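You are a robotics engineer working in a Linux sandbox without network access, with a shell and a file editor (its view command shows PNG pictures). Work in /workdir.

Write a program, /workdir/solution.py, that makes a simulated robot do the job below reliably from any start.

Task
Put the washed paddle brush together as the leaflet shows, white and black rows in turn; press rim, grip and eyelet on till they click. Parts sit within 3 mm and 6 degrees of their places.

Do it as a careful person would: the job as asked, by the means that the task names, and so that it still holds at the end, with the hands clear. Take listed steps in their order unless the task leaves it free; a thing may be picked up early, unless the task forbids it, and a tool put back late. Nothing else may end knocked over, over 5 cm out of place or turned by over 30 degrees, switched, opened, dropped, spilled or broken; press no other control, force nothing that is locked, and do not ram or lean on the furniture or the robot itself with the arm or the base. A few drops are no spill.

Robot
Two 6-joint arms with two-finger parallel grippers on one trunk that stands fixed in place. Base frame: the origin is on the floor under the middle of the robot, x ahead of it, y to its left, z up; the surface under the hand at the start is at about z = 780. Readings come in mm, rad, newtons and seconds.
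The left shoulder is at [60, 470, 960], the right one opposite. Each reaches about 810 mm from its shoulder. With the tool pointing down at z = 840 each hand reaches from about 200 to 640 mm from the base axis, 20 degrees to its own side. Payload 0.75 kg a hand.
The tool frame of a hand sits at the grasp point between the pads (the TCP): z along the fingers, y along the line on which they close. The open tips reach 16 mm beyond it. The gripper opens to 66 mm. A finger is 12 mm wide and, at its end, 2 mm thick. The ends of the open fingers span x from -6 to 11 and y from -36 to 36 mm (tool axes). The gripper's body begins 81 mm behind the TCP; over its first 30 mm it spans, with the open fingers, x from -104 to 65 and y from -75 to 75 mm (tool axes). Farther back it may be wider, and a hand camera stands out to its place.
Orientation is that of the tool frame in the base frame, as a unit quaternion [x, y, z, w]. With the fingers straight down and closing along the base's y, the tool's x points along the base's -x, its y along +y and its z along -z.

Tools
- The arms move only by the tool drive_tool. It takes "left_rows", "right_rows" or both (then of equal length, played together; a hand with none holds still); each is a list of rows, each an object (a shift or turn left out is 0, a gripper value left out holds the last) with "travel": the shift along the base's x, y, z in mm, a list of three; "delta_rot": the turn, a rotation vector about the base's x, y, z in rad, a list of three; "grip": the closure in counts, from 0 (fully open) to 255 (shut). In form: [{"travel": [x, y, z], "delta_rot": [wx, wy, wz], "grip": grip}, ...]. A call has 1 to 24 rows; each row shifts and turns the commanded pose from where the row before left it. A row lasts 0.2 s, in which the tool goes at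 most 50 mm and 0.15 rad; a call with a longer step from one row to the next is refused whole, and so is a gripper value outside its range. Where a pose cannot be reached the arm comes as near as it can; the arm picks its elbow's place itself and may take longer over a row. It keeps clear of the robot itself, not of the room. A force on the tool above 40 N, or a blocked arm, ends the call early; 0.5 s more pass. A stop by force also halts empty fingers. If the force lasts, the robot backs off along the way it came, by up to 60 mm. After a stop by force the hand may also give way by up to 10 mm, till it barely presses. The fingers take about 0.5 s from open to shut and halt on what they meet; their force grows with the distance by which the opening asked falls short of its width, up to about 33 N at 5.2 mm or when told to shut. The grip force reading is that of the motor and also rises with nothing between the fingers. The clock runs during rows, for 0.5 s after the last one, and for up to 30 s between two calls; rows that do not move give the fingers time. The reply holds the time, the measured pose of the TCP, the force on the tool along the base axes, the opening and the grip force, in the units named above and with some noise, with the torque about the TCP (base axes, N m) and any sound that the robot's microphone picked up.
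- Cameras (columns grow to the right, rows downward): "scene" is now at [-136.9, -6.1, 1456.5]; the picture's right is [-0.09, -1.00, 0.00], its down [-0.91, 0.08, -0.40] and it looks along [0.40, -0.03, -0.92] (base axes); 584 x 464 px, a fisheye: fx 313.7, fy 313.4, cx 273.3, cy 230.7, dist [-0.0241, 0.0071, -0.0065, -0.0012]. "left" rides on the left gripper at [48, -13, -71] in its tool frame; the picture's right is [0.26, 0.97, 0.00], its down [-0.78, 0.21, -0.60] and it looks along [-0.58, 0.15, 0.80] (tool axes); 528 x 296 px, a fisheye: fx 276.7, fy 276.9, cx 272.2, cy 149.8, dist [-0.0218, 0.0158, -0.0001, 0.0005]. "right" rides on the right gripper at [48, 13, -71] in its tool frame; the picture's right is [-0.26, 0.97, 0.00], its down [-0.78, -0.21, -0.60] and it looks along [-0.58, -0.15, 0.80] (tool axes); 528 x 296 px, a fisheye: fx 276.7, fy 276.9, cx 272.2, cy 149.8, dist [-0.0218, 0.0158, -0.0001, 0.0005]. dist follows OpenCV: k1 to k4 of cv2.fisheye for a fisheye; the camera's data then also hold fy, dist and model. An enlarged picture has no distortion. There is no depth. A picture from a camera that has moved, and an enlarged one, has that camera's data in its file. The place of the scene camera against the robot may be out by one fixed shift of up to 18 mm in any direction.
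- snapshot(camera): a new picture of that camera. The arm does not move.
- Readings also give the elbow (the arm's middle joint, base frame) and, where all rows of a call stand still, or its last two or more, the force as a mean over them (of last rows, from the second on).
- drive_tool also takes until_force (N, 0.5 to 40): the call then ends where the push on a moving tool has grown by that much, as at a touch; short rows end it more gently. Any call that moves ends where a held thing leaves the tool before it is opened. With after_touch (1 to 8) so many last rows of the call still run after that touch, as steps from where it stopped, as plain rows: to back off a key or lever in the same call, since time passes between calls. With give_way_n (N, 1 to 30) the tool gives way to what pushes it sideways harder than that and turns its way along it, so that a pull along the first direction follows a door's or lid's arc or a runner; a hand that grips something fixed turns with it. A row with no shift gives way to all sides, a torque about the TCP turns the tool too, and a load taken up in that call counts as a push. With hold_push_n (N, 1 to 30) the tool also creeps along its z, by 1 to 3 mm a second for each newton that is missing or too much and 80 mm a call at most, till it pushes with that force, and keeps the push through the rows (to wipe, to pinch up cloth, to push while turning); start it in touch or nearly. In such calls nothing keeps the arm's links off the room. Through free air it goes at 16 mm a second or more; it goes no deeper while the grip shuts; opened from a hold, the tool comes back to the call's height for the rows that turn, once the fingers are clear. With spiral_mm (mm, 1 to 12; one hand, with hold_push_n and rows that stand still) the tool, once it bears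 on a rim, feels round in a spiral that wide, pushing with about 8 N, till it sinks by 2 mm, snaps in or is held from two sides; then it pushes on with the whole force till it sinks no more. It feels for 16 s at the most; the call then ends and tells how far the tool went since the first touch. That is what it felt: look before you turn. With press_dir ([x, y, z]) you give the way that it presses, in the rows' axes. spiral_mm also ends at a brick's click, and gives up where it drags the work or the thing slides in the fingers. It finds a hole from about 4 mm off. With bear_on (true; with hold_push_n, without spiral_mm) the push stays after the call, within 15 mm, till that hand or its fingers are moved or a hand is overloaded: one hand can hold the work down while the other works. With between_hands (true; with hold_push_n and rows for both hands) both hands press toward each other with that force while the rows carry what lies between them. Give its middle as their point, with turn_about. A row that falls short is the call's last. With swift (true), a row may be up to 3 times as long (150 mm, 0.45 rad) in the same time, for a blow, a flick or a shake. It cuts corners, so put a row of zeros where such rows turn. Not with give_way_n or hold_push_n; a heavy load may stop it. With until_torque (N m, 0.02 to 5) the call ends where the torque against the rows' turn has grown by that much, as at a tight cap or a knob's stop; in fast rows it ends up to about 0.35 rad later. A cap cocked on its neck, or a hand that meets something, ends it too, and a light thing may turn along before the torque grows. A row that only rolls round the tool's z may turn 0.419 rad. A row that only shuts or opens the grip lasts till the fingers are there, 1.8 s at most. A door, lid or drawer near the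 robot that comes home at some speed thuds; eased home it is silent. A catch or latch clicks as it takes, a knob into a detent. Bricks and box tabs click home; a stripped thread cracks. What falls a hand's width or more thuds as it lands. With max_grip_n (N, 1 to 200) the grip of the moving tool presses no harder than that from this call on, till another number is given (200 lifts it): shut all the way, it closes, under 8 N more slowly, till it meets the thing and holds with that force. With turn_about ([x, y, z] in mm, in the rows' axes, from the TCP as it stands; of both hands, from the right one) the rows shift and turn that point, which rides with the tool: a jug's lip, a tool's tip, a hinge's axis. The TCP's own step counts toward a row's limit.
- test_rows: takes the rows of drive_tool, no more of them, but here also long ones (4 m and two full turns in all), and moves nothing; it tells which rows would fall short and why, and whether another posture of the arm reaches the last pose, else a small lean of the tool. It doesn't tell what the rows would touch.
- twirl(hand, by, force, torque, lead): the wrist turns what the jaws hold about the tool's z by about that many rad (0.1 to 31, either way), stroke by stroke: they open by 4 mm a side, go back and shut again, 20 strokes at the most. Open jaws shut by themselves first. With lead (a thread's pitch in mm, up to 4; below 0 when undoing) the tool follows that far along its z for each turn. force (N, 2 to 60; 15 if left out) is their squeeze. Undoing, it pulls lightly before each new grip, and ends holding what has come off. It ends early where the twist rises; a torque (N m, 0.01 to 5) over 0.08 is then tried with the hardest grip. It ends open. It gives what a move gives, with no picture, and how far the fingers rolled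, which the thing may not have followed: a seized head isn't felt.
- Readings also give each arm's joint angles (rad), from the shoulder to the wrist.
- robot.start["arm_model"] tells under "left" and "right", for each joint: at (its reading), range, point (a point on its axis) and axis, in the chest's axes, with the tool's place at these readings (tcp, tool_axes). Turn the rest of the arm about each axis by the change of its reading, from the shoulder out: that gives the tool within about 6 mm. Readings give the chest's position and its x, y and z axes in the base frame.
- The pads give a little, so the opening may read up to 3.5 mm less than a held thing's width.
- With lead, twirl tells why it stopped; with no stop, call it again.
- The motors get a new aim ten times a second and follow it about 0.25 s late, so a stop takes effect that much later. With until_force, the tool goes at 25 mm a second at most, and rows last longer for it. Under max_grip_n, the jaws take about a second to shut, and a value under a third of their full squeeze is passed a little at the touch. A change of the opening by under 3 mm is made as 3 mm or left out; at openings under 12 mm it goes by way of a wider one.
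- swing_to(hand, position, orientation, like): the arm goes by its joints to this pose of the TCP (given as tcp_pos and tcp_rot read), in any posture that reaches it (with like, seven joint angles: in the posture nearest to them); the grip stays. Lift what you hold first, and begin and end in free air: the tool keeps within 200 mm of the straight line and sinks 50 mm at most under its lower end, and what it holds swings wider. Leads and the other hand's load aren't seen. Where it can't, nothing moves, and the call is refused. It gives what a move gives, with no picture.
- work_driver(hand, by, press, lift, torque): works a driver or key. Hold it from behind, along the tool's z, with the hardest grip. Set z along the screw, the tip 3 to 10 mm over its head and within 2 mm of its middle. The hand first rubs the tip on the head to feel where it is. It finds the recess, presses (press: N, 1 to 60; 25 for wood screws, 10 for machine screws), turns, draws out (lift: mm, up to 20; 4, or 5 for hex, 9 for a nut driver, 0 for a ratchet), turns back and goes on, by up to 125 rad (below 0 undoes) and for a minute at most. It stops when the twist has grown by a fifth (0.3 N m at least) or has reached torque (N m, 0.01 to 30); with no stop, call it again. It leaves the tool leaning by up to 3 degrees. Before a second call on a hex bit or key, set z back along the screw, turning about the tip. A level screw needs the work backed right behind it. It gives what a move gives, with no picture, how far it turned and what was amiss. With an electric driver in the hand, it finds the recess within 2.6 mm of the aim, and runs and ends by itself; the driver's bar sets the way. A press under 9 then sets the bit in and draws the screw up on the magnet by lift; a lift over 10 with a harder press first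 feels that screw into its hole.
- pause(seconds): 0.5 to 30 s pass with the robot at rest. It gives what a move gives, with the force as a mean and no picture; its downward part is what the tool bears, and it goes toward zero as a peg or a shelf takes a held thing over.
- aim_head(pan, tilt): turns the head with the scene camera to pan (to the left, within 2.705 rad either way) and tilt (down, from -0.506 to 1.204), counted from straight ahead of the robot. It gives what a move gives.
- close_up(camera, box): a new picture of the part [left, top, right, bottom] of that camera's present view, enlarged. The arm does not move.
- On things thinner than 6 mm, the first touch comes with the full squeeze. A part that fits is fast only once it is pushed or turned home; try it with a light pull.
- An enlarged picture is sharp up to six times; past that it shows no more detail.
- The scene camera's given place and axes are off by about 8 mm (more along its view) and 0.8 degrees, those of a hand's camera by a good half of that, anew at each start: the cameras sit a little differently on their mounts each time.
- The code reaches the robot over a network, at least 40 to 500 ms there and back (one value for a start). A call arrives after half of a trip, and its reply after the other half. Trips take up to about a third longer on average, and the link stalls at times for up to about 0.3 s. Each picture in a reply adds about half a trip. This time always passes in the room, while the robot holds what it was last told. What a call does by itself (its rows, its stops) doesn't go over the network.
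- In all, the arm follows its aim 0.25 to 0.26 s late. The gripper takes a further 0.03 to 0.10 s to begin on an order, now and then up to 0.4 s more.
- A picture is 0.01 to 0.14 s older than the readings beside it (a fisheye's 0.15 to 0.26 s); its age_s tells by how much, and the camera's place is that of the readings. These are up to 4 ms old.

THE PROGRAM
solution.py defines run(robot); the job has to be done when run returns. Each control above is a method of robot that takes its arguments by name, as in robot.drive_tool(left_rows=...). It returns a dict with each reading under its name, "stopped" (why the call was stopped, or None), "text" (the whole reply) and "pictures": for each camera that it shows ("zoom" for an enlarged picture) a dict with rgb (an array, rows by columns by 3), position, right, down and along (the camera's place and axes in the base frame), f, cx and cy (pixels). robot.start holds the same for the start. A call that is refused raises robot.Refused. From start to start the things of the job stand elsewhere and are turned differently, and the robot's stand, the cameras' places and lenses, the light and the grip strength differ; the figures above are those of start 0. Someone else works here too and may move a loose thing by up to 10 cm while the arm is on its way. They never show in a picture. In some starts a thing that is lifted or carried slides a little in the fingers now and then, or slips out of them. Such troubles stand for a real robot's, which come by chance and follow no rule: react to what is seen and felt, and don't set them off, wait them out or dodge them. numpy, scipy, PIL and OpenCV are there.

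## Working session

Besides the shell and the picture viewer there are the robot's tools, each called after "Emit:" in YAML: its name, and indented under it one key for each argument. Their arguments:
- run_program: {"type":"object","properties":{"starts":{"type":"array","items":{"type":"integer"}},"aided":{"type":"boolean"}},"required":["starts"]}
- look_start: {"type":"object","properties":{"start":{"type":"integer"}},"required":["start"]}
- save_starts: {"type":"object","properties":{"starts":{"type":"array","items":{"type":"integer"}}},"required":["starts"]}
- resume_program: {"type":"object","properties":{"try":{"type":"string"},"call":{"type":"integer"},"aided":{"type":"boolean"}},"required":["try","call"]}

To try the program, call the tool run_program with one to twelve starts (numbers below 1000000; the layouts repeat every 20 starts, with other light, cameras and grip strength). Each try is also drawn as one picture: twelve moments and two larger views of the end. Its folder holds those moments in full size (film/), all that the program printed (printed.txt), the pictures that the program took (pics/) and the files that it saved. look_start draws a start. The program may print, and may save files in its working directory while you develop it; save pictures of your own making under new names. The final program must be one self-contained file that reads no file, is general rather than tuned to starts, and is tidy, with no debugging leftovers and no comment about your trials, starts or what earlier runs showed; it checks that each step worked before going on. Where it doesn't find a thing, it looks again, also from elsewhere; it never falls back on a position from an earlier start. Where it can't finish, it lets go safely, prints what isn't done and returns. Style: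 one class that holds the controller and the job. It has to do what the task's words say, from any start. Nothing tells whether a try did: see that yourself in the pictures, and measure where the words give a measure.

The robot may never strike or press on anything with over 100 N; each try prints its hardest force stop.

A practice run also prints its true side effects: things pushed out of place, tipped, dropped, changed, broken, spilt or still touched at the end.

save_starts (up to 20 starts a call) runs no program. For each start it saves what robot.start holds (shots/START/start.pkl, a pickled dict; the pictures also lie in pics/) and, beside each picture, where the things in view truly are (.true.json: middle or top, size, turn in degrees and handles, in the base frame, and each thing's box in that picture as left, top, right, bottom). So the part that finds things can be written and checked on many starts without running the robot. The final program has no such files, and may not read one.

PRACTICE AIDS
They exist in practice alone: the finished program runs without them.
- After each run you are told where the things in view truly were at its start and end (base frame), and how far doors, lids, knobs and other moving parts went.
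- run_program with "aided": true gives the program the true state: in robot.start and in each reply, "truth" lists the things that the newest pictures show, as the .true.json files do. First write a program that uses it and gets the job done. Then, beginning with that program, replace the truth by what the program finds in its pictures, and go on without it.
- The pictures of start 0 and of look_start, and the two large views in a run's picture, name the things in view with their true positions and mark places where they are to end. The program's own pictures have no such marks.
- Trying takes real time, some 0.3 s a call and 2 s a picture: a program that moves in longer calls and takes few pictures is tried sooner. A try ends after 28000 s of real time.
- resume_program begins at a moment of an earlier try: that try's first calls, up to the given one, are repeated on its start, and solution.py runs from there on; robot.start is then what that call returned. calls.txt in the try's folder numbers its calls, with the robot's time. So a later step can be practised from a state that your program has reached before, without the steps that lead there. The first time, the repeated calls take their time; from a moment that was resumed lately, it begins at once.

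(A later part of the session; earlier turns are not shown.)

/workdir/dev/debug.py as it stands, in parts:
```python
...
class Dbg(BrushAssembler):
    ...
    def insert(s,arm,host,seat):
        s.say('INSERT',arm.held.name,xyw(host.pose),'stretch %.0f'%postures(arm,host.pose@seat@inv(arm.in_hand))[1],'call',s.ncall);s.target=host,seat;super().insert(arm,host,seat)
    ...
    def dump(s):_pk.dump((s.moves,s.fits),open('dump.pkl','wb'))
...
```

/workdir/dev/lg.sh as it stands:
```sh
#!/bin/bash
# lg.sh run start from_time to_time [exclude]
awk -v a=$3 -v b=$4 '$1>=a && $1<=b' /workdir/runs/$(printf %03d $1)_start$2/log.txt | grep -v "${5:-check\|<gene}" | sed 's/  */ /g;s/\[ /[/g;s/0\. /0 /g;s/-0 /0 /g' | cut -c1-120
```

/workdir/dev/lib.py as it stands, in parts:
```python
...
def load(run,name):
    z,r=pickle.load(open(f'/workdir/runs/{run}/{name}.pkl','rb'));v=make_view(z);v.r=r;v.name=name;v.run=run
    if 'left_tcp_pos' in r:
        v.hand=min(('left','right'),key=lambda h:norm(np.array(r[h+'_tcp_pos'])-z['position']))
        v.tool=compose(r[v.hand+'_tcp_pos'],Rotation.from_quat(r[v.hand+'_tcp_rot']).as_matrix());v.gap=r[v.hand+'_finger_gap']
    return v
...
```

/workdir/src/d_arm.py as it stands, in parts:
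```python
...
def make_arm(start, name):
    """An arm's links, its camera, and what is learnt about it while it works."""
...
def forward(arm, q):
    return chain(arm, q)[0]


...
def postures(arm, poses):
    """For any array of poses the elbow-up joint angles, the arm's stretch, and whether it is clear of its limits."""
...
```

Emit:
run_program:
  starts: [69,76,42,46,47,51,52,53,57]

```text
start 69: the program ran to its end; ended at 1729 s after 1439 calls; force stops 1, the hardest at 40 N; side effects: none; picture: runs/033_start69/film.png
truly, at the start (base frame, mm): paddle brush body middle [408.0, 7.0, 785.0], turned -90.0 degrees; pin row middle [263.0, 322.0, 803.0], turned -75.0 degrees; bristle row middle [290.0, 218.0, 802.0], turned -75.0 degrees; pin row middle [269.0, 296.0, 803.0], turned -75.0 degrees; bristle row middle [297.0, 192.0, 802.0], turned -75.0 degrees; pin row middle [276.0, 270.0, 803.0], turned -75.0 degrees; bristle row middle [303.0, 165.0, 802.0], turned -75.0 degrees; pin row middle [283.0, 244.0, 803.0], turned -75.0 degrees; slotted cushion middle [436.0, -115.0, 793.0], turned -91.0 degrees; brush rim middle [366.0, -233.0, 793.0], turned -90.0 degrees; handle grip middle [314.0, 77.0, 786.0], turned -30.0 degrees; hanging eyelet middle [336.0, 12.0, 788.0], turned 125.0 degrees; brush parts board middle [378.0, -233.0, 787.0], turned -90.0 degrees; drying rack middle [283.0, 244.0, 788.0], turned -75.0 degrees; brush leaflet middle [655.0, -41.0, 913.0], turned -82.0 degrees; hairbrush middle [574.0, 290.0, 796.0], turned 1.0 degrees
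truly, at the end (base frame, mm): paddle brush body middle [343.0, 425.0, 785.0], turned 115.0 degrees; pin row middle [334.0, 445.0, 799.0], turned -66.0 degrees; bristle row middle [329.0, 457.0, 798.0], turned -65.0 degrees; pin row middle [324.0, 469.0, 799.0], turned -65.0 degrees; bristle row middle [318.0, 480.0, 798.0], turned -66.0 degrees; pin row middle [313.0, 492.0, 799.0], turned -66.0 degrees; bristle row middle [307.0, 504.0, 798.0], turned 114.0 degrees; pin row middle [302.0, 516.0, 799.0], turned -66.0 degrees; slotted cushion middle [318.0, 480.0, 789.0], turned -66.0 degrees; brush rim middle [318.0, 480.0, 792.0], turned -66.0 degrees; handle grip middle [362.0, 383.0, 793.0], turned -66.0 degrees; hanging eyelet middle [384.0, 334.0, 789.0], turned -82.0 degrees; drying rack middle [284.0, 244.0, 788.0], turned -75.0 degrees; brush parts board middle [378.0, -233.0, 787.0], turned -90.0 degrees; tail comb middle [245.0, -620.0, 759.0], turned -82.0 degrees; hairbrush middle [563.0, 436.0, 796.0], turned 9.0 degrees
533 s: the cushion has left the fingers
589 s: the body is not where it was
748 s: the body is not where it was
1401 s: the body is not where it was
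The brush is put together; rim, grip and eyelet have clicked home.
settle 2.9

start 76: the program ran to its end; ended at 1336 s after 988 calls; force stops 0; side effects: none; picture: runs/033_start76/film.png
truly, at the start (base frame, mm): paddle brush body middle [412.0, 28.0, 785.0], turned -65.0 degrees; pin row middle [303.0, 375.0, 803.0], turned -92.0 degrees; bristle row middle [300.0, 267.0, 802.0], turned -92.0 degrees; pin row middle [302.0, 348.0, 803.0], turned -92.0 degrees; bristle row middle [299.0, 240.0, 802.0], turned -92.0 degrees; pin row middle [302.0, 321.0, 803.0], turned -92.0 degrees; bristle row middle [299.0, 213.0, 802.0], turned -92.0 degrees; pin row middle [301.0, 294.0, 803.0], turned -92.0 degrees; slotted cushion middle [486.0, 9.0, 789.0], turned -49.0 degrees; brush rim middle [368.0, -185.0, 793.0], turned -90.0 degrees; handle grip middle [252.0, -65.0, 786.0], turned -158.0 degrees; hanging eyelet middle [232.0, -130.0, 788.0], turned -25.0 degrees; brush parts board middle [380.0, -185.0, 787.0], turned -90.0 degrees; brush leaflet middle [665.0, -28.0, 913.0], turned -94.0 degrees; drying rack middle [301.0, 294.0, 788.0], turned -92.0 degrees
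truly, at the end (base frame, mm): paddle brush body middle [302.0, 25.0, 785.0], turned 121.0 degrees; pin row middle [291.0, 44.0, 799.0], turned 121.0 degrees; bristle row middle [284.0, 55.0, 798.0], turned 121.0 degrees; pin row middle [278.0, 67.0, 799.0], turned 121.0 degrees; bristle row middle [271.0, 78.0, 798.0], turned 121.0 degrees; pin row middle [265.0, 89.0, 799.0], turned -59.0 degrees; bristle row middle [258.0, 100.0, 798.0], turned 121.0 degrees; pin row middle [251.0, 111.0, 799.0], turned -59.0 degrees; slotted cushion middle [271.0, 78.0, 789.0], turned 121.0 degrees; brush rim middle [271.0, 78.0, 792.0], turned -60.0 degrees; handle grip middle [325.0, -14.0, 793.0], turned -59.0 degrees; hanging eyelet middle [352.0, -60.0, 789.0], turned -85.0 degrees; drying rack middle [306.0, 290.0, 788.0], turned -92.0 degrees; tail comb middle [245.0, -570.0, 759.0], turned -82.0 degrees; brush parts board middle [380.0, -185.0, 787.0], turned -90.0 degrees; hairbrush middle [563.0, 486.0, 796.0], turned 9.0 degrees
965 s: the body is not where it was
The brush is put together; rim, grip and eyelet have clicked home.
settle 2.5

start 42: the program ran to its end; ended at 1347 s after 1026 calls; force stops 0; side effects: none; picture: runs/033_start42/film.png
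truly, at the start (base frame, mm): paddle brush body middle [461.0, -112.0, 785.0], turned -98.0 degrees; pin row middle [323.0, 222.0, 803.0], turned -76.0 degrees; bristle row middle [349.0, 117.0, 802.0], turned -76.0 degrees; pin row middle [330.0, 196.0, 803.0], turned -76.0 degrees; bristle row middle [355.0, 91.0, 802.0], turned -76.0 degrees; pin row middle [336.0, 170.0, 803.0], turned -76.0 degrees; bristle row middle [362.0, 65.0, 802.0], turned -76.0 degrees; pin row middle [343.0, 144.0, 803.0], turned -76.0 degrees; slotted cushion middle [404.0, -150.0, 790.0], turned -4.0 degrees; brush rim middle [418.0, -335.0, 793.0], turned -90.0 degrees; handle grip middle [298.0, -155.0, 786.0], turned -179.0 degrees; hanging eyelet middle [535.0, -154.0, 788.0], turned 139.0 degrees; drying rack middle [343.0, 144.0, 788.0], turned -76.0 degrees; brush parts board middle [430.0, -335.0, 787.0], turned -90.0 degrees; hairbrush middle [624.0, 190.0, 796.0], turned 1.0 degrees; hair clump middle [696.0, 192.0, 814.0]
truly, at the end (base frame, mm): paddle brush body middle [467.0, 156.0, 785.0], turned -94.0 degrees; pin row middle [465.0, 135.0, 799.0], turned -94.0 degrees; bristle row middle [464.0, 122.0, 798.0], turned 87.0 degrees; pin row middle [464.0, 109.0, 799.0], turned -93.0 degrees; bristle row middle [463.0, 95.0, 798.0], turned -93.0 degrees; pin row middle [462.0, 83.0, 799.0], turned 87.0 degrees; bristle row middle [461.0, 69.0, 798.0], turned -93.0 degrees; pin row middle [461.0, 56.0, 799.0], turned -93.0 degrees; slotted cushion middle [463.0, 95.0, 789.0], turned 86.0 degrees; brush rim middle [463.0, 95.0, 792.0], turned -93.0 degrees; handle grip middle [470.0, 202.0, 793.0], turned -94.0 degrees; hanging eyelet middle [473.0, 255.0, 789.0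], turned 141.0 degrees; brush parts board middle [430.0, -335.0, 787.0], turned -90.0 degrees; drying rack middle [343.0, 143.0, 788.0], turned -76.0 degrees; tail comb middle [295.0, -720.0, 759.0], turned -82.0 degrees; sideboard top drawer middle [442.0, 302.0, 640.0], slid to 0.0 (shut 0.0, open 400.0)
truly, parts that move: sideboard top drawer slides from 0 (shut) to 400 (open) mm: 0 at the start, 0 to 0 on the way, 0 at the end; sideboard right door turns from 0 (shut) to 88 (open) degrees: 0 at the start, 0 to 0 on the way, 0 at the end
1035 s: the grip has moved
The brush is put together; rim, grip and eyelet have clicked home.
settle 2.6

start 46: the program ran to its end; ended at 1033 s after 758 calls; force stops 0; side effects: none; picture: runs/033_start46/film.png
truly, at the start (base frame, mm): paddle brush body middle [510.0, 55.0, 785.0], turned -90.0 degrees; pin row middle [378.0, 377.0, 803.0], turned -84.0 degrees; bristle row middle [389.0, 269.0, 802.0], turned -84.0 degrees; pin row middle [381.0, 350.0, 803.0], turned -84.0 degrees; bristle row middle [391.0, 242.0, 802.0], turned -84.0 degrees; pin row middle [383.0, 323.0, 803.0], turned -84.0 degrees; bristle row middle [394.0, 215.0, 802.0], turned -84.0 degrees; pin row middle [386.0, 296.0, 803.0], turned -84.0 degrees; slotted cushion middle [425.0, 104.0, 785.0], turned 103.0 degrees; brush rim middle [468.0, -188.0, 793.0], turned -91.0 degrees; handle grip middle [581.0, -73.0, 786.0], turned 18.0 degrees; drying rack middle [386.0, 296.0, 788.0], turned -84.0 degrees; brush parts board middle [480.0, -188.0, 787.0], turned -91.0 degrees; brush leaflet middle [762.0, 4.0, 913.0], turned -97.0 degrees; hairbrush middle [674.0, 340.0, 796.0], turned 1.0 degrees
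truly, at the end (base frame, mm): paddle brush body middle [334.0, 34.0, 785.0], turned -92.0 degrees; pin row middle [333.0, 11.0, 799.0], turned 88.0 degrees; bristle row middle [333.0, -2.0, 798.0], turned 88.0 degrees; pin row middle [332.0, -15.0, 799.0], turned 88.0 degrees; bristle row middle [332.0, -27.0, 798.0], turned 88.0 degrees; pin row middle [331.0, -40.0, 799.0], turned -92.0 degrees; bristle row middle [331.0, -54.0, 798.0], turned -92.0 degrees; pin row middle [330.0, -67.0, 799.0], turned -92.0 degrees; slotted cushion middle [331.0, -27.0, 789.0], turned 88.0 degrees; brush rim middle [331.0, -27.0, 792.0], turned -92.0 degrees; handle grip middle [336.0, 80.0, 793.0], turned 88.0 degrees; hanging eyelet middle [338.0, 133.0, 789.0], turned -151.0 degrees; drying rack middle [385.0, 297.0, 788.0], turned -85.0 degrees; tail comb middle [345.0, -570.0, 759.0], turned -82.0 degrees; brush parts board middle [480.0, -188.0, 787.0], turned -91.0 degrees; sideboard top drawer middle [492.0, 452.0, 640.0], slid to 0.0 (shut 0.0, open 400.0)
truly, parts that move: sideboard top drawer slides from 0 (shut) to 400 (open) mm: 0 at the start, 0 to 0 on the way, 0 at the end; sideboard right door turns from 0 (shut) to 88 (open) degrees: 0 at the start, 0 to 0 on the way, 0 at the end
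The brush is put together; rim, grip and eyelet have clicked home.
settle 1.8

start 47: the program ran to its end; ended at 1381 s after 915 calls; force stops 0; side effects: none; picture: runs/033_start47/film.png
truly, at the start (base frame, mm): paddle brush body middle [438.0, -124.0, 785.0], turned -105.0 degrees; pin row middle [308.0, 219.0, 803.0], turned -91.0 degrees; bristle row middle [305.0, 111.0, 802.0], turned -91.0 degrees; pin row middle [307.0, 192.0, 803.0], turned -91.0 degrees; bristle row middle [305.0, 84.0, 802.0], turned -91.0 degrees; pin row middle [307.0, 165.0, 803.0], turned -91.0 degrees; bristle row middle [304.0, 57.0, 802.0], turned -91.0 degrees; pin row middle [306.0, 138.0, 803.0], turned -91.0 degrees; slotted cushion middle [472.0, -170.0, 789.0], turned -101.0 degrees; brush rim middle [369.0, -348.0, 793.0], turned -94.0 degrees; handle grip middle [272.0, -197.0, 786.0], turned 153.0 degrees; hanging eyelet middle [410.0, -246.0, 788.0], turned 11.0 degrees; drying rack middle [306.0, 138.0, 788.0], turned -91.0 degrees; brush parts board middle [381.0, -349.0, 787.0], turned -94.0 degrees; brush leaflet middle [642.0, -110.0, 913.0], turned -84.0 degrees; hairbrush middle [574.0, 190.0, 796.0], turned 1.0 degrees
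truly, at the end (base frame, mm): paddle brush body middle [396.0, -39.0, 785.0], turned 93.0 degrees; pin row middle [396.0, -17.0, 799.0], turned -87.0 degrees; bristle row middle [395.0, -5.0, 798.0], turned 93.0 degrees; pin row middle [394.0, 8.0, 799.0], turned -87.0 degrees; bristle row middle [394.0, 21.0, 798.0], turned -87.0 degrees; pin row middle [393.0, 34.0, 799.0], turned 93.0 degrees; bristle row middle [392.0, 47.0, 798.0], turned -87.0 degrees; pin row middle [392.0, 60.0, 799.0], turned -87.0 degrees; slotted cushion middle [393.0, 21.0, 789.0], turned -87.0 degrees; brush rim middle [393.0, 21.0, 792.0], turned 93.0 degrees; handle grip middle [399.0, -86.0, 793.0], turned 93.0 degrees; hanging eyelet middle [402.0, -138.0, 789.0], turned -121.0 degrees; brush parts board middle [381.0, -349.0, 787.0], turned -94.0 degrees; drying rack middle [307.0, 138.0, 788.0], turned -92.0 degrees; tail comb middle [245.0, -720.0, 759.0], turned -82.0 degrees; hairbrush middle [563.0, 336.0, 796.0], turned 9.0 degrees
The brush is put together; rim, grip and eyelet have clicked home.
settle 2.7

start 51: the program ran to its end; ended at 1016 s after 807 calls; force stops 0; side effects: none; picture: runs/033_start51/film.png
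truly, at the start (base frame, mm): paddle brush body middle [467.0, -75.0, 785.0], turned -88.0 degrees; pin row middle [354.0, 209.0, 803.0], turned -101.0 degrees; bristle row middle [333.0, 103.0, 802.0], turned -101.0 degrees; pin row middle [349.0, 182.0, 803.0], turned -101.0 degrees; bristle row middle [328.0, 76.0, 802.0], turned -101.0 degrees; pin row middle [343.0, 156.0, 803.0], turned -101.0 degrees; bristle row middle [323.0, 50.0, 802.0], turned -101.0 degrees; pin row middle [338.0, 129.0, 803.0], turned -101.0 degrees; slotted cushion middle [520.0, 18.0, 785.0], turned -107.0 degrees; brush rim middle [417.0, -331.0, 793.0], turned -91.0 degrees; handle grip middle [534.0, -122.0, 786.0], turned -72.0 degrees; hanging eyelet middle [490.0, -388.0, 796.0], turned 146.0 degrees; drying rack middle [338.0, 129.0, 788.0], turned -101.0 degrees; brush parts board middle [429.0, -331.0, 787.0], turned -91.0 degrees; hairbrush middle [624.0, 190.0, 796.0], turned 1.0 degrees; brush leaflet middle [690.0, -120.0, 913.0], turned -95.0 degrees
truly, at the end (base frame, mm): paddle brush body middle [303.0, -121.0, 785.0], turned 76.0 degrees; pin row middle [309.0, -99.0, 799.0], turned -104.0 degrees; bristle row middle [312.0, -87.0, 798.0], turned -104.0 degrees; pin row middle [315.0, -74.0, 799.0], turned -104.0 degrees; bristle row middle [318.0, -62.0, 798.0], turned -104.0 degrees; pin row middle [321.0, -49.0, 799.0], turned -104.0 degrees; bristle row middle [325.0, -36.0, 798.0], turned -104.0 degrees; pin row middle [328.0, -24.0, 799.0], turned -104.0 degrees; slotted cushion middle [318.0, -62.0, 789.0], turned -104.0 degrees; brush rim middle [318.0, -62.0, 792.0], turned -104.0 degrees; handle grip middle [292.0, -166.0, 793.0], turned -104.0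 degrees; hanging eyelet middle [279.0, -217.0, 789.0], turned 74.0 degrees; brush parts board middle [429.0, -331.0, 787.0], turned -91.0 degrees; drying rack middle [337.0, 130.0, 788.0], turned -101.0 degrees; tail comb middle [295.0, -720.0, 759.0], turned -82.0 degrees; sideboard top drawer middle [442.0, 302.0, 640.0], slid to 0.0 (shut 0.0, open 400.0)
truly, parts that move: sideboard top drawer slides from 0 (shut) to 400 (open) mm: 0 at the start, 0 to 0 on the way, 0 at the end; sideboard right door turns from 0 (shut) to 88 (open) degrees: 0 at the start, 0 to 0 on the way, 0 at the end
The brush is put together; rim, grip and eyelet have clicked home.
settle 2.3

start 52: the program ran to its end; ended at 1372 s after 962 calls; force stops 0; side effects: none; picture: runs/033_start52/film.png
truly, at the start (base frame, mm): paddle brush body middle [548.0, -60.0, 785.0], turned -106.0 degrees; pin row middle [499.0, 274.0, 803.0], turned -101.0 degrees; bristle row middle [477.0, 168.0, 802.0], turned -101.0 degrees; pin row middle [493.0, 248.0, 803.0], turned -101.0 degrees; bristle row middle [472.0, 142.0, 802.0], turned -101.0 degrees; pin row middle [488.0, 221.0, 803.0], turned -101.0 degrees; bristle row middle [467.0, 115.0, 802.0], turned -101.0 degrees; pin row middle [483.0, 195.0, 803.0], turned -101.0 degrees; slotted cushion middle [454.0, -128.0, 789.0], turned 131.0 degrees; brush rim middle [518.0, -285.0, 793.0], turned -90.0 degrees; handle grip middle [752.0, -362.0, 786.0], turned 160.0 degrees; hanging eyelet middle [379.0, -365.0, 788.0], turned 178.0 degrees; brush parts board middle [530.0, -285.0, 787.0], turned -90.0 degrees; drying rack middle [483.0, 195.0, 788.0], turned -101.0 degrees
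truly, at the end (base frame, mm): paddle brush body middle [460.0, 423.0, 785.0], turned 63.0 degrees; pin row middle [470.0, 442.0, 799.0], turned -118.0 degrees; pin row middle [482.0, 465.0, 799.0], turned -117.0 degrees; pin row middle [493.0, 489.0, 799.0], turned -117.0 degrees; pin row middle [505.0, 512.0, 799.0], turned -117.0 degrees; slotted cushion middle [487.0, 477.0, 789.0], turned -117.0 degrees; brush rim middle [487.0, 477.0, 792.0], turned -117.0 degrees; handle grip middle [439.0, 382.0, 793.0], turned -117.0 degrees; hanging eyelet middle [416.0, 334.0, 789.0], turned -47.0 degrees; brush parts board middle [530.0, -285.0, 787.0], turned -90.0 degrees; tail comb middle [395.0, -670.0, 759.0], turned -82.0 degrees; drying rack middle [481.0, 196.0, 788.0], turned -101.0 degrees
truly, parts that move: sideboard top drawer slides from 0 (shut) to 400 (open) mm: 0 at the start, 0 to 0 on the way, 0 at the end; sideboard right door turns from 0 (shut) to 88 (open) degrees: 0 at the start, 0 to 0 on the way, 0 at the end
1078 s: the grip has moved
The brush is put together; rim, grip and eyelet have clicked home.
settle 2.0

start 53: the program ran to its end; ended at 1219 s after 946 calls; force stops 0; side effects: none; picture: runs/033_start53/film.png
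truly, at the start (base frame, mm): paddle brush body middle [599.0, 19.0, 785.0], turned -91.0 degrees; pin row middle [459.0, 319.0, 803.0], turned -90.0 degrees; bristle row middle [458.0, 211.0, 802.0], turned -90.0 degrees; pin row middle [459.0, 292.0, 803.0], turned -90.0 degrees; bristle row middle [458.0, 184.0, 802.0], turned -90.0 degrees; pin row middle [459.0, 265.0, 803.0], turned -90.0 degrees; bristle row middle [458.0, 157.0, 802.0], turned -90.0 degrees; pin row middle [459.0, 238.0, 803.0], turned -90.0 degrees; slotted cushion middle [456.0, 33.0, 785.0], turned -59.0 degrees; brush rim middle [515.0, -234.0, 793.0], turned -90.0 degrees; handle grip middle [396.0, -330.0, 786.0], turned -178.0 degrees; hanging eyelet middle [611.0, -293.0, 796.0], turned 11.0 degrees; drying rack middle [459.0, 238.0, 788.0], turned -90.0 degrees; brush parts board middle [527.0, -234.0, 787.0], turned -90.0 degrees; hairbrush middle [724.0, 290.0, 796.0], turned 1.0 degrees; sideboard top drawer middle [542.0, 402.0, 640.0], slid to 0.0 (shut 0.0, open 400.0)
truly, at the end (base frame, mm): paddle brush body middle [462.0, 435.0, 785.0], turned 26.0 degrees; bristle row middle [493.0, 450.0, 798.0], turned -154.0 degrees; pin row middle [505.0, 456.0, 799.0], turned -154.0 degrees; bristle row middle [517.0, 461.0, 798.0], turned -154.0 degrees; pin row middle [529.0, 467.0, 799.0], turned -154.0 degrees; bristle row middle [540.0, 473.0, 798.0], turned 26.0 degrees; pin row middle [552.0, 479.0, 799.0], turned 26.0 degrees; slotted cushion middle [517.0, 462.0, 789.0], turned -154.0 degrees; brush rim middle [516.0, 462.0, 792.0], turned -154.0 degrees; handle grip middle [420.0, 415.0, 793.0], turned 26.0 degrees; hanging eyelet middle [373.0, 391.0, 789.0],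 turned 46.0 degrees; tail comb middle [395.0, -620.0, 759.0], turned -82.0 degrees; drying rack middle [457.0, 239.0, 788.0], turned -91.0 degrees; brush parts board middle [527.0, -234.0, 787.0], turned -90.0 degrees
truly, parts that move: sideboard top drawer slides from 0 (shut) to 400 (open) mm: 0 at the start, 0 to 0 on the way, 0 at the end; sideboard right door turns from 0 (shut) to 88 (open) degrees: 0 at the start, 0 to 0 on the way, 0 at the end
The brush is put together; rim, grip and eyelet have clicked home.
settle 2.5

start 57: the program ran to its end; ended at 1107 s after 837 calls; force stops 0; side effects: none; picture: runs/033_start57/film.png
truly, at the start (base frame, mm): paddle brush body middle [458.0, -36.0, 785.0], turned -91.0 degrees; pin row middle [368.0, 259.0, 803.0], turned -102.0 degrees; bristle row middle [345.0, 153.0, 802.0], turned -102.0 degrees; pin row middle [362.0, 232.0, 803.0], turned -102.0 degrees; bristle row middle [340.0, 127.0, 802.0], turned -102.0 degrees; pin row middle [357.0, 206.0, 803.0], turned -102.0 degrees; bristle row middle [334.0, 100.0, 802.0], turned -102.0 degrees; pin row middle [351.0, 179.0, 803.0], turned -102.0 degrees; slotted cushion middle [504.0, -65.0, 790.0], turned -119.0 degrees; brush rim middle [415.0, -273.0, 793.0], turned -93.0 degrees; handle grip middle [300.0, -238.0, 792.0], turned 164.0 degrees; hanging eyelet middle [475.0, -301.0, 796.0], turned 119.0 degrees; drying rack middle [351.0, 179.0, 788.0], turned -102.0 degrees; brush parts board middle [427.0, -274.0, 787.0], turned -93.0 degrees; hairbrush middle [624.0, 240.0, 796.0], turned 1.0 degrees; hair clump middle [696.0, 242.0, 814.0]
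truly, at the end (base frame, mm): paddle brush body middle [422.0, -53.0, 785.0], turned 91.0 degrees; pin row middle [422.0, -31.0, 799.0], turned -89.0 degrees; bristle row middle [422.0, -18.0, 798.0], turned 91.0 degrees; pin row middle [422.0, -5.0, 799.0], turned -89.0 degrees; bristle row middle [422.0, 8.0, 798.0], turned -89.0 degrees; pin row middle [421.0, 21.0, 799.0], turned 91.0 degrees; bristle row middle [421.0, 34.0, 798.0], turned 91.0 degrees; pin row middle [421.0, 47.0, 799.0], turned -89.0 degrees; slotted cushion middle [421.0, 8.0, 789.0], turned -89.0 degrees; brush rim middle [421.0, 7.0, 792.0], turned 91.0 degrees; handle grip middle [423.0, -100.0, 793.0], turned 91.0 degrees; hanging eyelet middle [424.0, -153.0, 789.0], turned 93.0 degrees; brush parts board middle [427.0, -274.0, 787.0], turned -93.0 degrees; drying rack middle [351.0, 180.0, 788.0], turned -102.0 degrees; tail comb middle [295.0, -670.0, 759.0], turned -82.0 degrees; sideboard top drawer middle [442.0, 353.0, 640.0], slid to 0.0 (shut 0.0, open 400.0)
truly, parts that move: sideboard top drawer slides from 0 (shut) to 400 (open) mm: 0 at the start, 0 to 0 on the way, 0 at the end; sideboard right door turns from 0 (shut) to 88 (open) degrees: 0 at the start, 0 to 0 on the way, 0 at the end
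899 s: the body is not where it was
The brush is put together; rim, grip and eyelet have clicked home.
settle 1.7
```

```bash
cd /workdir; grep -h " lag" runs/033_*/log.txt | head; for s in 52 53; do grep -E "fit [0-9]+ (refit|best_) body" runs/033_start$s/log.txt | awk '$7>0.4' | tail -1 | cut -c1-40;  grep -B1 CHECK runs/033_start$s/log.txt | cut -c1-60; done; grep -E "TROUBLE|SPOT|PICK|PUT|CHECK|INSERT|seat|contact|held|flat|second|!" runs/033_start69/log.txt | grep -v " fit " | awk '($1>150 && $1<800) || ($1>1300 && $1<1420)' | sed 's/  */ /g;s/\[ /[/g' | cut -c1-120
```

```text
828    fit 198 refit body 0.85 0.65 0.7 
828    fit 198 refit body 0.85 0.65 0.7 [ 0.5 -0.5 -0.2  0.1
828 CHECK ['rim', 'grip', 'eyelet']
730    fit 175 refit body 0.88 0.74 0.8 
730    fit 175 refit body 0.88 0.74 0.8 [-0.2 -0.1 -0.3  0.1
730 CHECK ['rim', 'grip', 'eyelet']
174 PICK right cushion (448 -129 786 y89 t1) grasp 5 lean 5 stretch 522 call 84
196 held 47.9 [-0.4 0.1 0.9 -0.3 1. -0.1]
196 PUT cushion (300 -104 780 y0 t0)
212 SPOT (364 472 780 y105 t0) 3s
224 PICK left body (414 -66 780 y-91 t0) grasp 16 lean 15 stretch 540 call 121
249 held 23.1 [-0.6 0. -0.5 0.3 0.5 0.2]
249 PUT body (364 472 780 y105 t0)
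266 ! set_gap stopped in row 1 (left hand): the force on the tool passed its limit at 40 N (the readings are from after 
297 PICK right cushion (300 -106 778 y0 t0) grasp 15 lean 5 stretch 436 call 160
317 held 47.9 [0.1 -0.1 1.2 0.3 -0.3 -0.1]
317 PUT cushion (300 -56 780 y135 t0)
352 PICK left cushion (295 -53 778 y135 t0) grasp 6 lean 15 stretch 532 call 197
378 held 47.9 [0. 0.1 -0.4 -0.2 0.7 0.3]
378 INSERT cushion (365 468 779 y104 t0) stretch 323 call 220
423 contact [2. 3.9 4.1 0.3 -0.3 -0.5] out 4.5 
471 contact [-0.4 -0. 2.5 -0.7 0. -0.2] out 2.8 
532 ! sink stopped in row 1 (left hand): the held thing left the tool; the commanded pose is now the measured one []
533 TROUBLE the cushion has left the fingers call 385
540 PICK left cushion (351 464 784 y-70 t0) grasp 5 lean 5 stretch 301 call 392
558 held 48.0 [-1.2 0.2 1.2 -0.3 0.2 -0. ]
558 INSERT cushion (362 467 779 y106 t0) stretch 310 call 406
589 TROUBLE the body is not where it was call 431
593 PUT cushion (476 504 780 y15 t0)
627 PICK left cushion (475 504 781 y15 t0) grasp 4 lean -5 stretch 393 call 452
644 held 48.1 [-0.6 0.2 1.2 -0.4 0. -0. ]
644 INSERT cushion (350 461 779 y110 t0) stretch 287 call 466
704 contact [-0.8 5.7 7.1 0.7 -3.7 -0.7] out 10.2 
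733 contact [3.4 1.8 4.7 -0.4 -4.3 0.6] out 8.1 
748 TROUBLE the body is not where it was call 576
752 PUT cushion (460 504 780 y15 t0)
784 PICK left cushion (459 504 781 y15 t0) grasp 17 lean 25 stretch 326 call 597
1320 PICK left rim (278 -68 778 y90 t0) grasp 6 lean 15 stretch 535 call 1080
1348 held 57.1 [0.3 0.2 0.4 -0.3 -0.2 0.2]
1348 INSERT rim (338 466 781 y115 t0) stretch 268 call 1106
1401 TROUBLE the body is not where it was call 1159
1405 PUT rim (460 504 780 y0 t0)
```

```bash
cd /workdir; dev/lg.sh 33 69 249 270 xxx; dev/lg.sh 33 69 378 590 xxx | grep -v "fit cushion" | cut -c1-100;  dev/lg.sh 33 69 1348 1402 xxx | grep -v "fit rim"
```

```text
249 fit 60 fit body 0.80 0.54 0.9 [0.1 0 -0.3 0.3 0.1 0.2] z821.0 
249 fit 61 fit body 0.81 0.54 0.9 [0.1 0 -0.1 1. 0.1 0.1] z821.3 
249 held 23.1 [-0.6 0 -0.5 0.3 0.5 0.2]
249 PUT body (364 472 780 y105 t0)
260 fit 62 fit body 0.79 0.55 0.8 [-0.1 0 -0.1 0.1 0.1 0 ] z809.4 
260 fit 63 fit body 0.80 0.54 0.8 [-0.1 -0.1 -0.1 0.3 0.1 0 ] z809.4 
265 sunk put 3.0 11.5
266 ! set_gap stopped in row 1 (left hand): the force on the tool passed its limit at 40 N (the readings are from after 
269 put [0.3 0.7 1.6 0.7 -0.5 -0.2]
378 held 47.9 [0 0.1 -0.4 -0.2 0.7 0.3]
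378 INSERT cushion (365 468 779 y104 t0) stretch 323 call 220
386 fit 95 refit body 0.82 0.28 1.0 [-0.5 2. 0 0 0.1 1.3] z779.2 
389 fit 97 refit body 0.75 0.28 1.0 [0.6 0.1 0 0 0 0 ] z779.2 
398 settle 2 [-3.4 0.3 -5.5 0.4 0.8 -0.1]
398 fit 99 refit body 0.70 0.29 0.9 [-0.6 -0.7 0 0 0 0 ] z779.2 
420 settle 8 [-3.3 0.6 -5.9 0.2 0.8 -0.2]
422 sunk insert [0.4 1.9 5. 0.2 -0.1 0 ] 20.4
423 fit 101 refit body 0.75 0.28 1.0 [1.3 2.1 -0.1 0 0 0.2] z779.2 
423 contact [2. 3.9 4.1 0.3 -0.3 -0.5] out 4.5 
423 early 0.8
426 fit 103 refit body 0.73 0.33 1.0 [-0.1 -0.4 0 0 0 0.1] z779.1 
435 settle 2 [-3. 0.9 -5. 0.3 0.6 -0.1]
435 fit 105 refit body 0.74 0.28 1.0 [0 0.1 0.1 0 0 0.1] z779.2 
468 settle 12 [-3.4 0.4 -5.8 -0.1 0.2 0 ]
470 sunk insert [-0.1 -0.2 2. -0.5 0.4 0 ] 13.5
471 fit 107 refit body 0.78 0.21 1.0 [0 0.1 -0.1 0 0 0 ] z779.1 
471 contact [-0.4 0 2.5 -0.7 0 -0.2] out 2.8 
471 early -0.8
475 fit 109 refit body 0.77 0.28 1.0 [-0.2 0.1 0 0 0 -0.1] z779.1 
487 settle 3 [-3.4 0 -5.8 0.1 0.6 0 ]
487 fit 111 refit body 0.73 0.28 1.0 [-0.2 -0.3 0.1 0 0 0 ] z779.2 
531 settle 16 [-3.5 0.4 -5.5 0 -1.2 -0.5]
532 ! sink stopped in row 1 (left hand): the held thing left the tool; the commanded pose is now the
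532 sunk insert [1.8 2.6 8.1 -1.1 0.3 0.5] -0.2
533 TROUBLE the cushion has left the fingers call 385
540 fit 112 best_ cushion 0.90 0.82 1.0 [-2.1 -13.9 4.1 0 -0.3 4.1] z784.1 
540 fit 113 best_ cushion 0.90 0.82 1.0 [-2.1 -13.9 4.1 -0.1 -0.3 4.1] z784.1 
540 fit 114 best_ cushion 0.90 0.82 1.0 [-2.1 -13.9 4.1 -0.1 -0.3 4.1] z784.1 
540 fit 115 best_ cushion 0.44 0.85 0.2 [-3.1 0.1 4. -0.5 -0.4 4. ] z784.0 
540 fit 116 best_ cushion 0.89 0.81 1.0 [-2.1 -13.9 3.8 0 0 4. ] z783.8 
540 fit 117 best_ cushion 0.89 0.81 1.0 [-2.1 -13.9 3.8 0 0 4. ] z783.8 
540 PICK left cushion (351 464 784 y-70 t0) grasp 5 lean 5 stretch 301 call 392
552 settle 0 [-0.3 0 0.2 0 0.3 0.2]
558 held 48.0 [-1.2 0.2 1.2 -0.3 0.2 0 ]
558 INSERT cushion (362 467 779 y106 t0) stretch 310 call 406
561 fit 123 refit body 0.76 0.50 0.9 [-4.1 11.2 0.5 0 0.1 4.6] z779.7 
567 fit 124 best_ body 0.80 0.54 0.8 [-1.3 11.3 -1. -0.9 0.7 4.9] z778.2 
567 fit 125 best_ body 0.80 0.54 0.8 [-1.3 11.4 -0.9 -0.8 0.7 4.9] z778.3 
567 fit 126 best_ body 0.74 0.53 0.9 [-5.8 11. 1.6 -0.1 -2.8 5.6] z780.8 
567 fit 127 best_ body 0.80 0.54 0.8 [-0.8 11.2 -1.3 -1.3 1.1 4.8] z778.0 
567 fit 128 best_ body 0.80 0.53 0.8 [-2.2 11.4 -0.4 0 0 5.1] z778.8 
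567 fit 129 best_ body 0.46 0.68 0.3 [-3.9 25.2 0 0 0 10.1] z779.2 
577 fit 131 refit body 0.80 0.46 1.0 [-1.7 0 0.5 0 0.1 -0.1] z779.3 
580 fit 133 refit body 0.69 0.56 0.9 [-1.5 -0.4 -0.2 0 0 -0.1] z779.1 
589 settle 2 [-3.6 0.1 -5.1 0 0.6 -0.2]
589 fit 135 refit body 0.42 0.57 0.9 [0 1.1 -0.2 0 -0.1 -0.5] z778.9 
589 TROUBLE the body is not where it was call 431
1348 held 57.1 [0.3 0.2 0.4 -0.3 -0.2 0.2]
1348 INSERT rim (338 466 781 y115 t0) stretch 268 call 1106
1355 fit 343 refit body 0.77 0.30 0.8 [0.1 0.8 -0.5 0 -0.3 -0.1] z780.6 
1358 fit 345 refit body 0.58 0.16 -0.0 [0.2 -0.3 0.1 0 0 0 ] z780.7 
1401 settle 14 [-4.1 0.6 -7.3 -0.2 0.4 0 ]
1401 fit 347 refit body 0.34 0.20 -0.8 [0.2 0.1 0 0 0 0 ] z780.7 
1401 TROUBLE the body is not where it was call 1159
```

```bash
cd /workdir; cat > /tmp/q.py <<'E'
import sys;sys.path.insert(0,'/workdir/dev')
from off import *
np.set_printoptions(suppress=True,precision=1,linewidth=150)
st=pickle.load(open('/workdir/shots/9/start.pkl','rb'));A={n:make_arm(st,n) for n in('left','right')}
R=[]
for r in sorted(glob.glob('/workdir/runs/03[23]_*')):
    M=pickle.load(open(r+'/dump.pkl','rb'))[0]
    for n,q,g,u,q1,lead in M:
        a=A[n];P=forward(a,q);R.append((np.hypot(*(P[:2,3]-a.shoulder[:2])),postures(a,P)[1],*((q1-g)*1e3),*u,*(forward(a,q1)[:3,3]-forward(a,g)[:3,3]),r.endswith('69')))
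R=np.array(R,float)
for lo,hi in ((0,300),(300,340),(340,380),(380,430),(430,480),(480,530),(530,570),(570,620)):
    S=R[(R[:,1]>=lo)&(R[:,1]<hi)];e=S[:,2:8];u=S[:,8:14]>0
    print(lo,len(S),'used mean',np.array([e[u[:,k],k].mean() for k in range(6)]),'sd',np.array([e[u[:,k],k].std() for k in range(6)]),'still rms',np.array([np.sqrt((e[~u[:,k],k]**2).mean()) for k in range(6)]),'minz %.1f'%S[:,16].min())
M=pickle.load(open('/workdir/runs/033_start69/dump.pkl','rb'))[0]
k=[i for i,m in enumerate(M) if m[0]=='left']
for n,q,g,u,q1,lead in [M[i] for i in k[26:52]]:print(u*1,(g-q)*1e3,(q1-g)*1e3,forward(A[n],q1)[:3,3])
E
python3 /tmp/q.py
```

```text
0 102 used mean [ 0.6 -1.1 -6.1 -0.1 -0.   0.3] sd [2.8 3.  3.3 4.7 3.4 5.7] still rms [1.5 1.7 1.7 4.1 1.9 4.5] minz -2.0
300 99 used mean [ 0.1  0.   nan -0.3 -0.6  0.1] sd [1.9 2.  nan 3.2 3.2 4.1] still rms [0.2 0.8 0.9 2.  1.6 3.3] minz -1.4
340 78 used mean [ 0.9  0.5  nan  0.2  0.1 -0.5] sd [2.1 1.2 nan 4.8 3.3 4.8] still rms [0.6 0.6 0.4 1.8 2.2 3.3] minz -1.1
380 93 used mean [ 0.2  0.7  nan -0.   0.1  0.6] sd [2.7 1.6 nan 4.8 3.  5.7] still rms [0.3 0.2 0.5 3.1 2.  3.1] minz -1.7
430 319 used mean [-0.8  0.6  nan -0.1 -0.1  0.1] sd [1.1 2.1 nan 4.  3.4 4.4] still rms [0.1 0.5 0.7 2.3 2.1 2.8] minz -2.3
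480 523 used mean [ 0.9  0.8  2.1 -0.3 -0.5  0.2] sd [1.1 2.1 3.  2.9 4.  3.5] still rms [0.2 0.6 0.8 1.7 2.4 2. ] minz -4.0
530 520 used mean [ 1.1  0.9  2.2  0.  -0.5 -0.3] sd [1.  2.5 3.5 3.2 4.3 3.6] still rms [0.3 0.6 1.9 2.  3.  2.4] minz -4.6
570 51 used mean [ 0.6  nan  2.4 -0.5 -0.4  0.1] sd [2.1 nan 4.5 4.4 5.1 4.6] still rms [0.6 1.1 3.6 2.1 3.7 1.4] minz -4.0
[0 0 0 1 0 1] [ 0.   0.   0.   1.9  0.  -2.9] [ 0.   0.   0.   5.1 -2.  -5.1] [351.6 488.6 813.7]
[0 1 0 1 0 0] [ 0.  -1.8  0.  -3.3  0.   0. ] [ 0.   0.8 -2.  -0.7  0.   3. ] [352.8 489.  814.4]
[0 1 0 1 1 0] [  0.    4.6   0.   -4.1 -10.5   0. ] [ 0.  -3.6  0.   4.1 -3.5 -2. ] [353.6 487.7 815.6]
[0 1 0 1 1 1] [ 0.   2.9  0.  -4.2  3.2  3.2] [ 0.  -0.9  0.  -0.8 -3.2 -1.2] [353.6 488.5 815.2]
[0 0 0 0 1 0] [0. 0. 0. 0. 4. 0.] [ 0.  0. -1.  0.  2.  0.] [352.9 488.8 815.7]
[1 1 0 1 1 1] [-29.3  -7.2   0.   64.4 -14.8 -73.4] [ 2.3  2.2  0.  -5.4  1.8  5.4] [352.3 487.6 814.7]
[0 1 0 0 0 0] [0.  1.3 0.  0.  0.  0. ] [ 0.   0.7  0.  -2.   0.   3. ] [352.1 487.9 814.1]
[0 0 0 1 0 0] [0.  0.  0.  1.5 0.  0. ] [ 0.   1.  -2.   0.5  0.  -3. ] [352.7 487.6 814.1]
[1 1 0 1 0 1] [ -5.4  -2.4   0.   12.4   0.  -14.2] [-2.6 -2.6  0.   3.6 -3.  -3.8] [353.1 487.4 815. ]
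[1 0 0 1 0 1] [ -7.5   0.    0.   15.2   0.  -20.6] [-1.5  0.   0.   1.8 -2.  -2.4] [352.5 487.5 814.5]
[0 0 0 0 1 0] [0.  0.  0.  0.  2.3 0. ] [ 0.   0.   0.   0.  -2.3  0. ] [352.5 487.5 814.5]
[0 0 0 0 1 0] [0. 0. 0. 0. 2. 0.] [ 0.  0.  0.  0.  5. -3.] [351.2 487.9 814.7]
[0 0 0 0 1 1] [ 0.   0.   0.   0.  -3.1  2.2] [ 0.   0.  -2.  -2.   1.1  7.8] [352.5 488.  815. ]
[0 1 0 1 0 1] [ 0.   3.2  0.   3.7  0.  -7.7] [ 0.  -1.2  0.  -3.7 -1.   0.7] [352.4 488.  814.4]
[0 0 0 1 0 1] [ 0.   0.   0.   3.2  0.  -3.2] [ 0.   0.   0.   3.8  0.  -1.8] [352.1 487.  814.2]
[1 0 0 1 0 1] [ -8.7   0.    0.   12.2   0.  -18.2] [ 1.7  0.   0.  -6.2  0.   6.2] [351.7 488.1 814.1]
[0 0 0 1 0 1] [ 0.   0.   0.   3.6  0.  -3.2] [ 0.   0.   0.  -3.6 -2.   5.2] [352.1 488.  814. ]
[0 0 0 1 0 1] [ 0.   0.   0.   2.4  0.  -4.3] [ 0.   0.  -2.   4.6  0.  -9.7] [352.6 487.  814.1]
[0 0 0 1 1 1] [ 0.   0.   0.  -2.3  3.3  8.9] [ 0.   0.   0.   0.3  1.7 -3.9] [351.8 487.5 814.4]
[1 1 0 1 0 1] [  8.1   2.3   0.  -16.8   0.   24.5] [ 2.9 -0.3 -1.  -1.2 -3.  -0.5] [353.4 486.7 814.3]
[0 0 0 0 1 1] [0.  0.  0.  0.  5.7 4.6] [ 0.   0.   0.  -1.   1.3  8.4] [352.2 487.2 814.6]
[0 1 0 1 1 1] [  0.    5.1   0.    4.7 -14.3  -3.3] [ 0.   1.9 -2.   0.3  2.3 -2.7] [339.6 478.  810.8]
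[0 0 0 0 1 1] [ 0.   0.   0.   0.  -3.7  2.6] [ 0.   0.   0.   0.  -0.3  3.4] [340.4 477.9 810.7]
[0 1 0 1 1 1] [  0.    4.5   0.   10.5 -12.2 -13.9] [ 0.  -1.5  0.  -2.5 -4.8  3.9] [335.4 474.3 810.3]
[0 0 0 0 1 1] [ 0.   0.   0.   0.   5.1 -2.3] [ 0.   0.   0.  -3.  -2.1 -1.7] [334.7 474.5 810.3]
[1 0 0 1 0 1] [ 13.4   0.    0.  -24.    0.   35.4] [-2.4  0.   0.  -1.   0.  -0.4] [334.  474.4 809.9]/tmp/q.py:13: RuntimeWarning: Mean of empty slice.
  print(lo,len(S),'used mean',np.array([e[u[:,k],k].mean() for k in range(6)]),'sd',np.array([e[u[:,k],k].std() for k in range(6)]),'still rms',np.array([np.sqrt((e[~u[:,k],k]**2).mean()) for k in range(6)]),'minz %.1f'%S[:,16].min())
numpy/_core/_methods.py:144: RuntimeWarning: invalid value encountered in scalar divide
  ret = ret.dtype.type(ret / rcount)
numpy/_core/_methods.py:222: RuntimeWarning: Degrees of freedom <= 0 for slice
  ret = _var(a, axis=axis, dtype=dtype, out=out, ddof=ddof,
numpy/_core/_methods.py:180: RuntimeWarning: invalid value encountered in divide
  arrmean = um.true_divide(arrmean, div, out=arrmean,
numpy/_core/_methods.py:214: RuntimeWarning: invalid value encountered in scalar divide
  ret = ret.dtype.type(ret / rcount)
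```

```bash
cd /workdir; dev/lg.sh 33 69 644 749 xxx | grep -v "fit cushion" | cut -c1-100; for x in "76 900 966" "57 860 900"; do echo; dev/lg.sh 33 $x xxx | grep -v "fit [0-9]* fit" | tail -12| cut -c1-100; done
```

```text
644 held 48.1 [-0.6 0.2 1.2 -0.4 0 0 ]
644 INSERT cushion (350 461 779 y110 t0) stretch 287 call 466
651 fit 156 refit body 0.71 0.45 0.9 [-2.1 1.4 0.4 0 0.1 1.3] z779.4 
654 fit 158 refit body 0.66 0.52 0.9 [-0.2 0.2 -0.1 0 0 -0.1] z779.3 
662 settle 2 [-3.5 -1.2 -5.5 -0.3 0.8 0.3]
662 fit 160 refit body 0.51 0.58 0.8 [-0.2 0.6 -0.1 0 0 -0.1] z779.2 
701 settle 14 [-3. -0.5 -5.1 0.2 0.5 0 ]
703 sunk insert [0.7 2.6 5.1 -0.2 -0.3 0.1] 23.8
704 fit 162 refit body 0.64 0.57 0.8 [-1.7 2.7 0.2 0 0 0.7] z779.4 
704 contact [-0.8 5.7 7.1 0.7 -3.7 -0.7] out 10.2 
704 early 1.0
707 fit 164 refit body 0.70 0.48 0.8 [2.5 -0.2 -0.1 0 0 -0.2] z779.3 
716 settle 2 [-3.8 -0.3 -5.3 0.1 0.5 0 ]
716 fit 166 refit body 0.64 0.59 0.8 [-0.3 0.3 -0.1 0 0 0 ] z779.2 
730 settle 5 [-3.3 -0.1 -5.2 -0.3 0.4 -0.1]
732 sunk insert [1. 0.7 3.9 -0.2 0.3 0.5] 21.6
733 fit 168 refit body 0.65 0.60 0.8 [1.9 1. 0.5 0 0.1 0.2] z779.7 
733 contact [3.4 1.8 4.7 -0.4 -4.3 0.6] out 8.1 
733 early -1.7
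736 fit 170 refit body 0.73 0.48 0.9 [-1.1 -0.2 -0.2 0 -0.1 -0.1] z779.5 
748 settle 3 [-3.5 0.1 -6. -0.1 0.7 0 ]
748 fit 172 refit body 0.36 0.58 0.7 [0.1 1.4 -0.4 0 -0.1 -0.4] z779.1 
748 TROUBLE the body is not where it was call 576

917 fit 227 adopt board 0.46 0.06 1.0 [-2.4 2.1 -0.1 0 0 0.2] z784.1 
917 PICK right grip (249 -62 780 y21 t0) grasp 15 lean 5 stretch 432 call 662
932 fit 228 refit grip 0.81 0.78 0.8 [0.4 -0.3 0.4 -0.1 0 0.1] z780.7 
936 settle 0 [-0.2 0.6 -0.6 -0.1 -0.2 0.3]
936 fit 229 refit grip 0.81 0.77 0.8 [-0.1 -0.1 -0.3 0.1 0 -0.1] z780.4 
942 held 13.8 [-0.5 -0.1 -0.8 0 -0.2 -0.1]
942 INSERT grip (269 86 780 y119 t0) stretch 522 call 677
955 fit 233 refit body 0.86 0.05 0.9 [-2.7 2. 0.1 0 0 0.1] z780.5 
958 fit 235 refit body 0.79 0.07 0.9 [-2.4 1.8 0 0 0 0.2] z780.5 
965 settle 1 [-0.5 -2. -5.4 -0.7 -0.2 0.1]
965 fit 237 refit body 0.41 0.07 0.9 [-0.1 0.4 0 0 0 -0.2] z780.5 
965 TROUBLE the body is not where it was call 693

863 fit 237 refit grip 0.67 0.74 0.5 [-1.6 0.5 -0.1 0 0 -4.6] z785.7 
870 settle 1 [-0.4 0.3 -0.1 -0.4 -0.8 0.4]
870 fit 238 refit grip 0.57 0.73 0.5 [-1. 0.2 -0.1 0 0 0.6] z785.6 
876 held 14.0 [1.2 0.1 -1.2 0.8 9.3 -0.4]
876 INSERT grip (418 5 778 y91 t0) stretch 515 call 662
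887 fit 242 refit body 0.80 0.05 1.0 [-2.8 1.4 0.1 0 0 0.4] z778.4 
890 fit 244 refit body 0.75 0.07 1.0 [-2.7 1.5 0 0 0 0.5] z778.4 
899 settle 2 [-1.3 -1.5 -5.3 -0.5 0.2 -0.1]
899 fit 246 refit body 0.36 0.08 1.0 [0 0.1 -0.2 0 0 0 ] z778.2 
899 TROUBLE the body is not where it was call 680
```

```bash
cd /workdir; python3 dev/show.py 3 0.8 33_69 133 135 172 347 33_76 237 33_57 246
```

```text
(no output)
```

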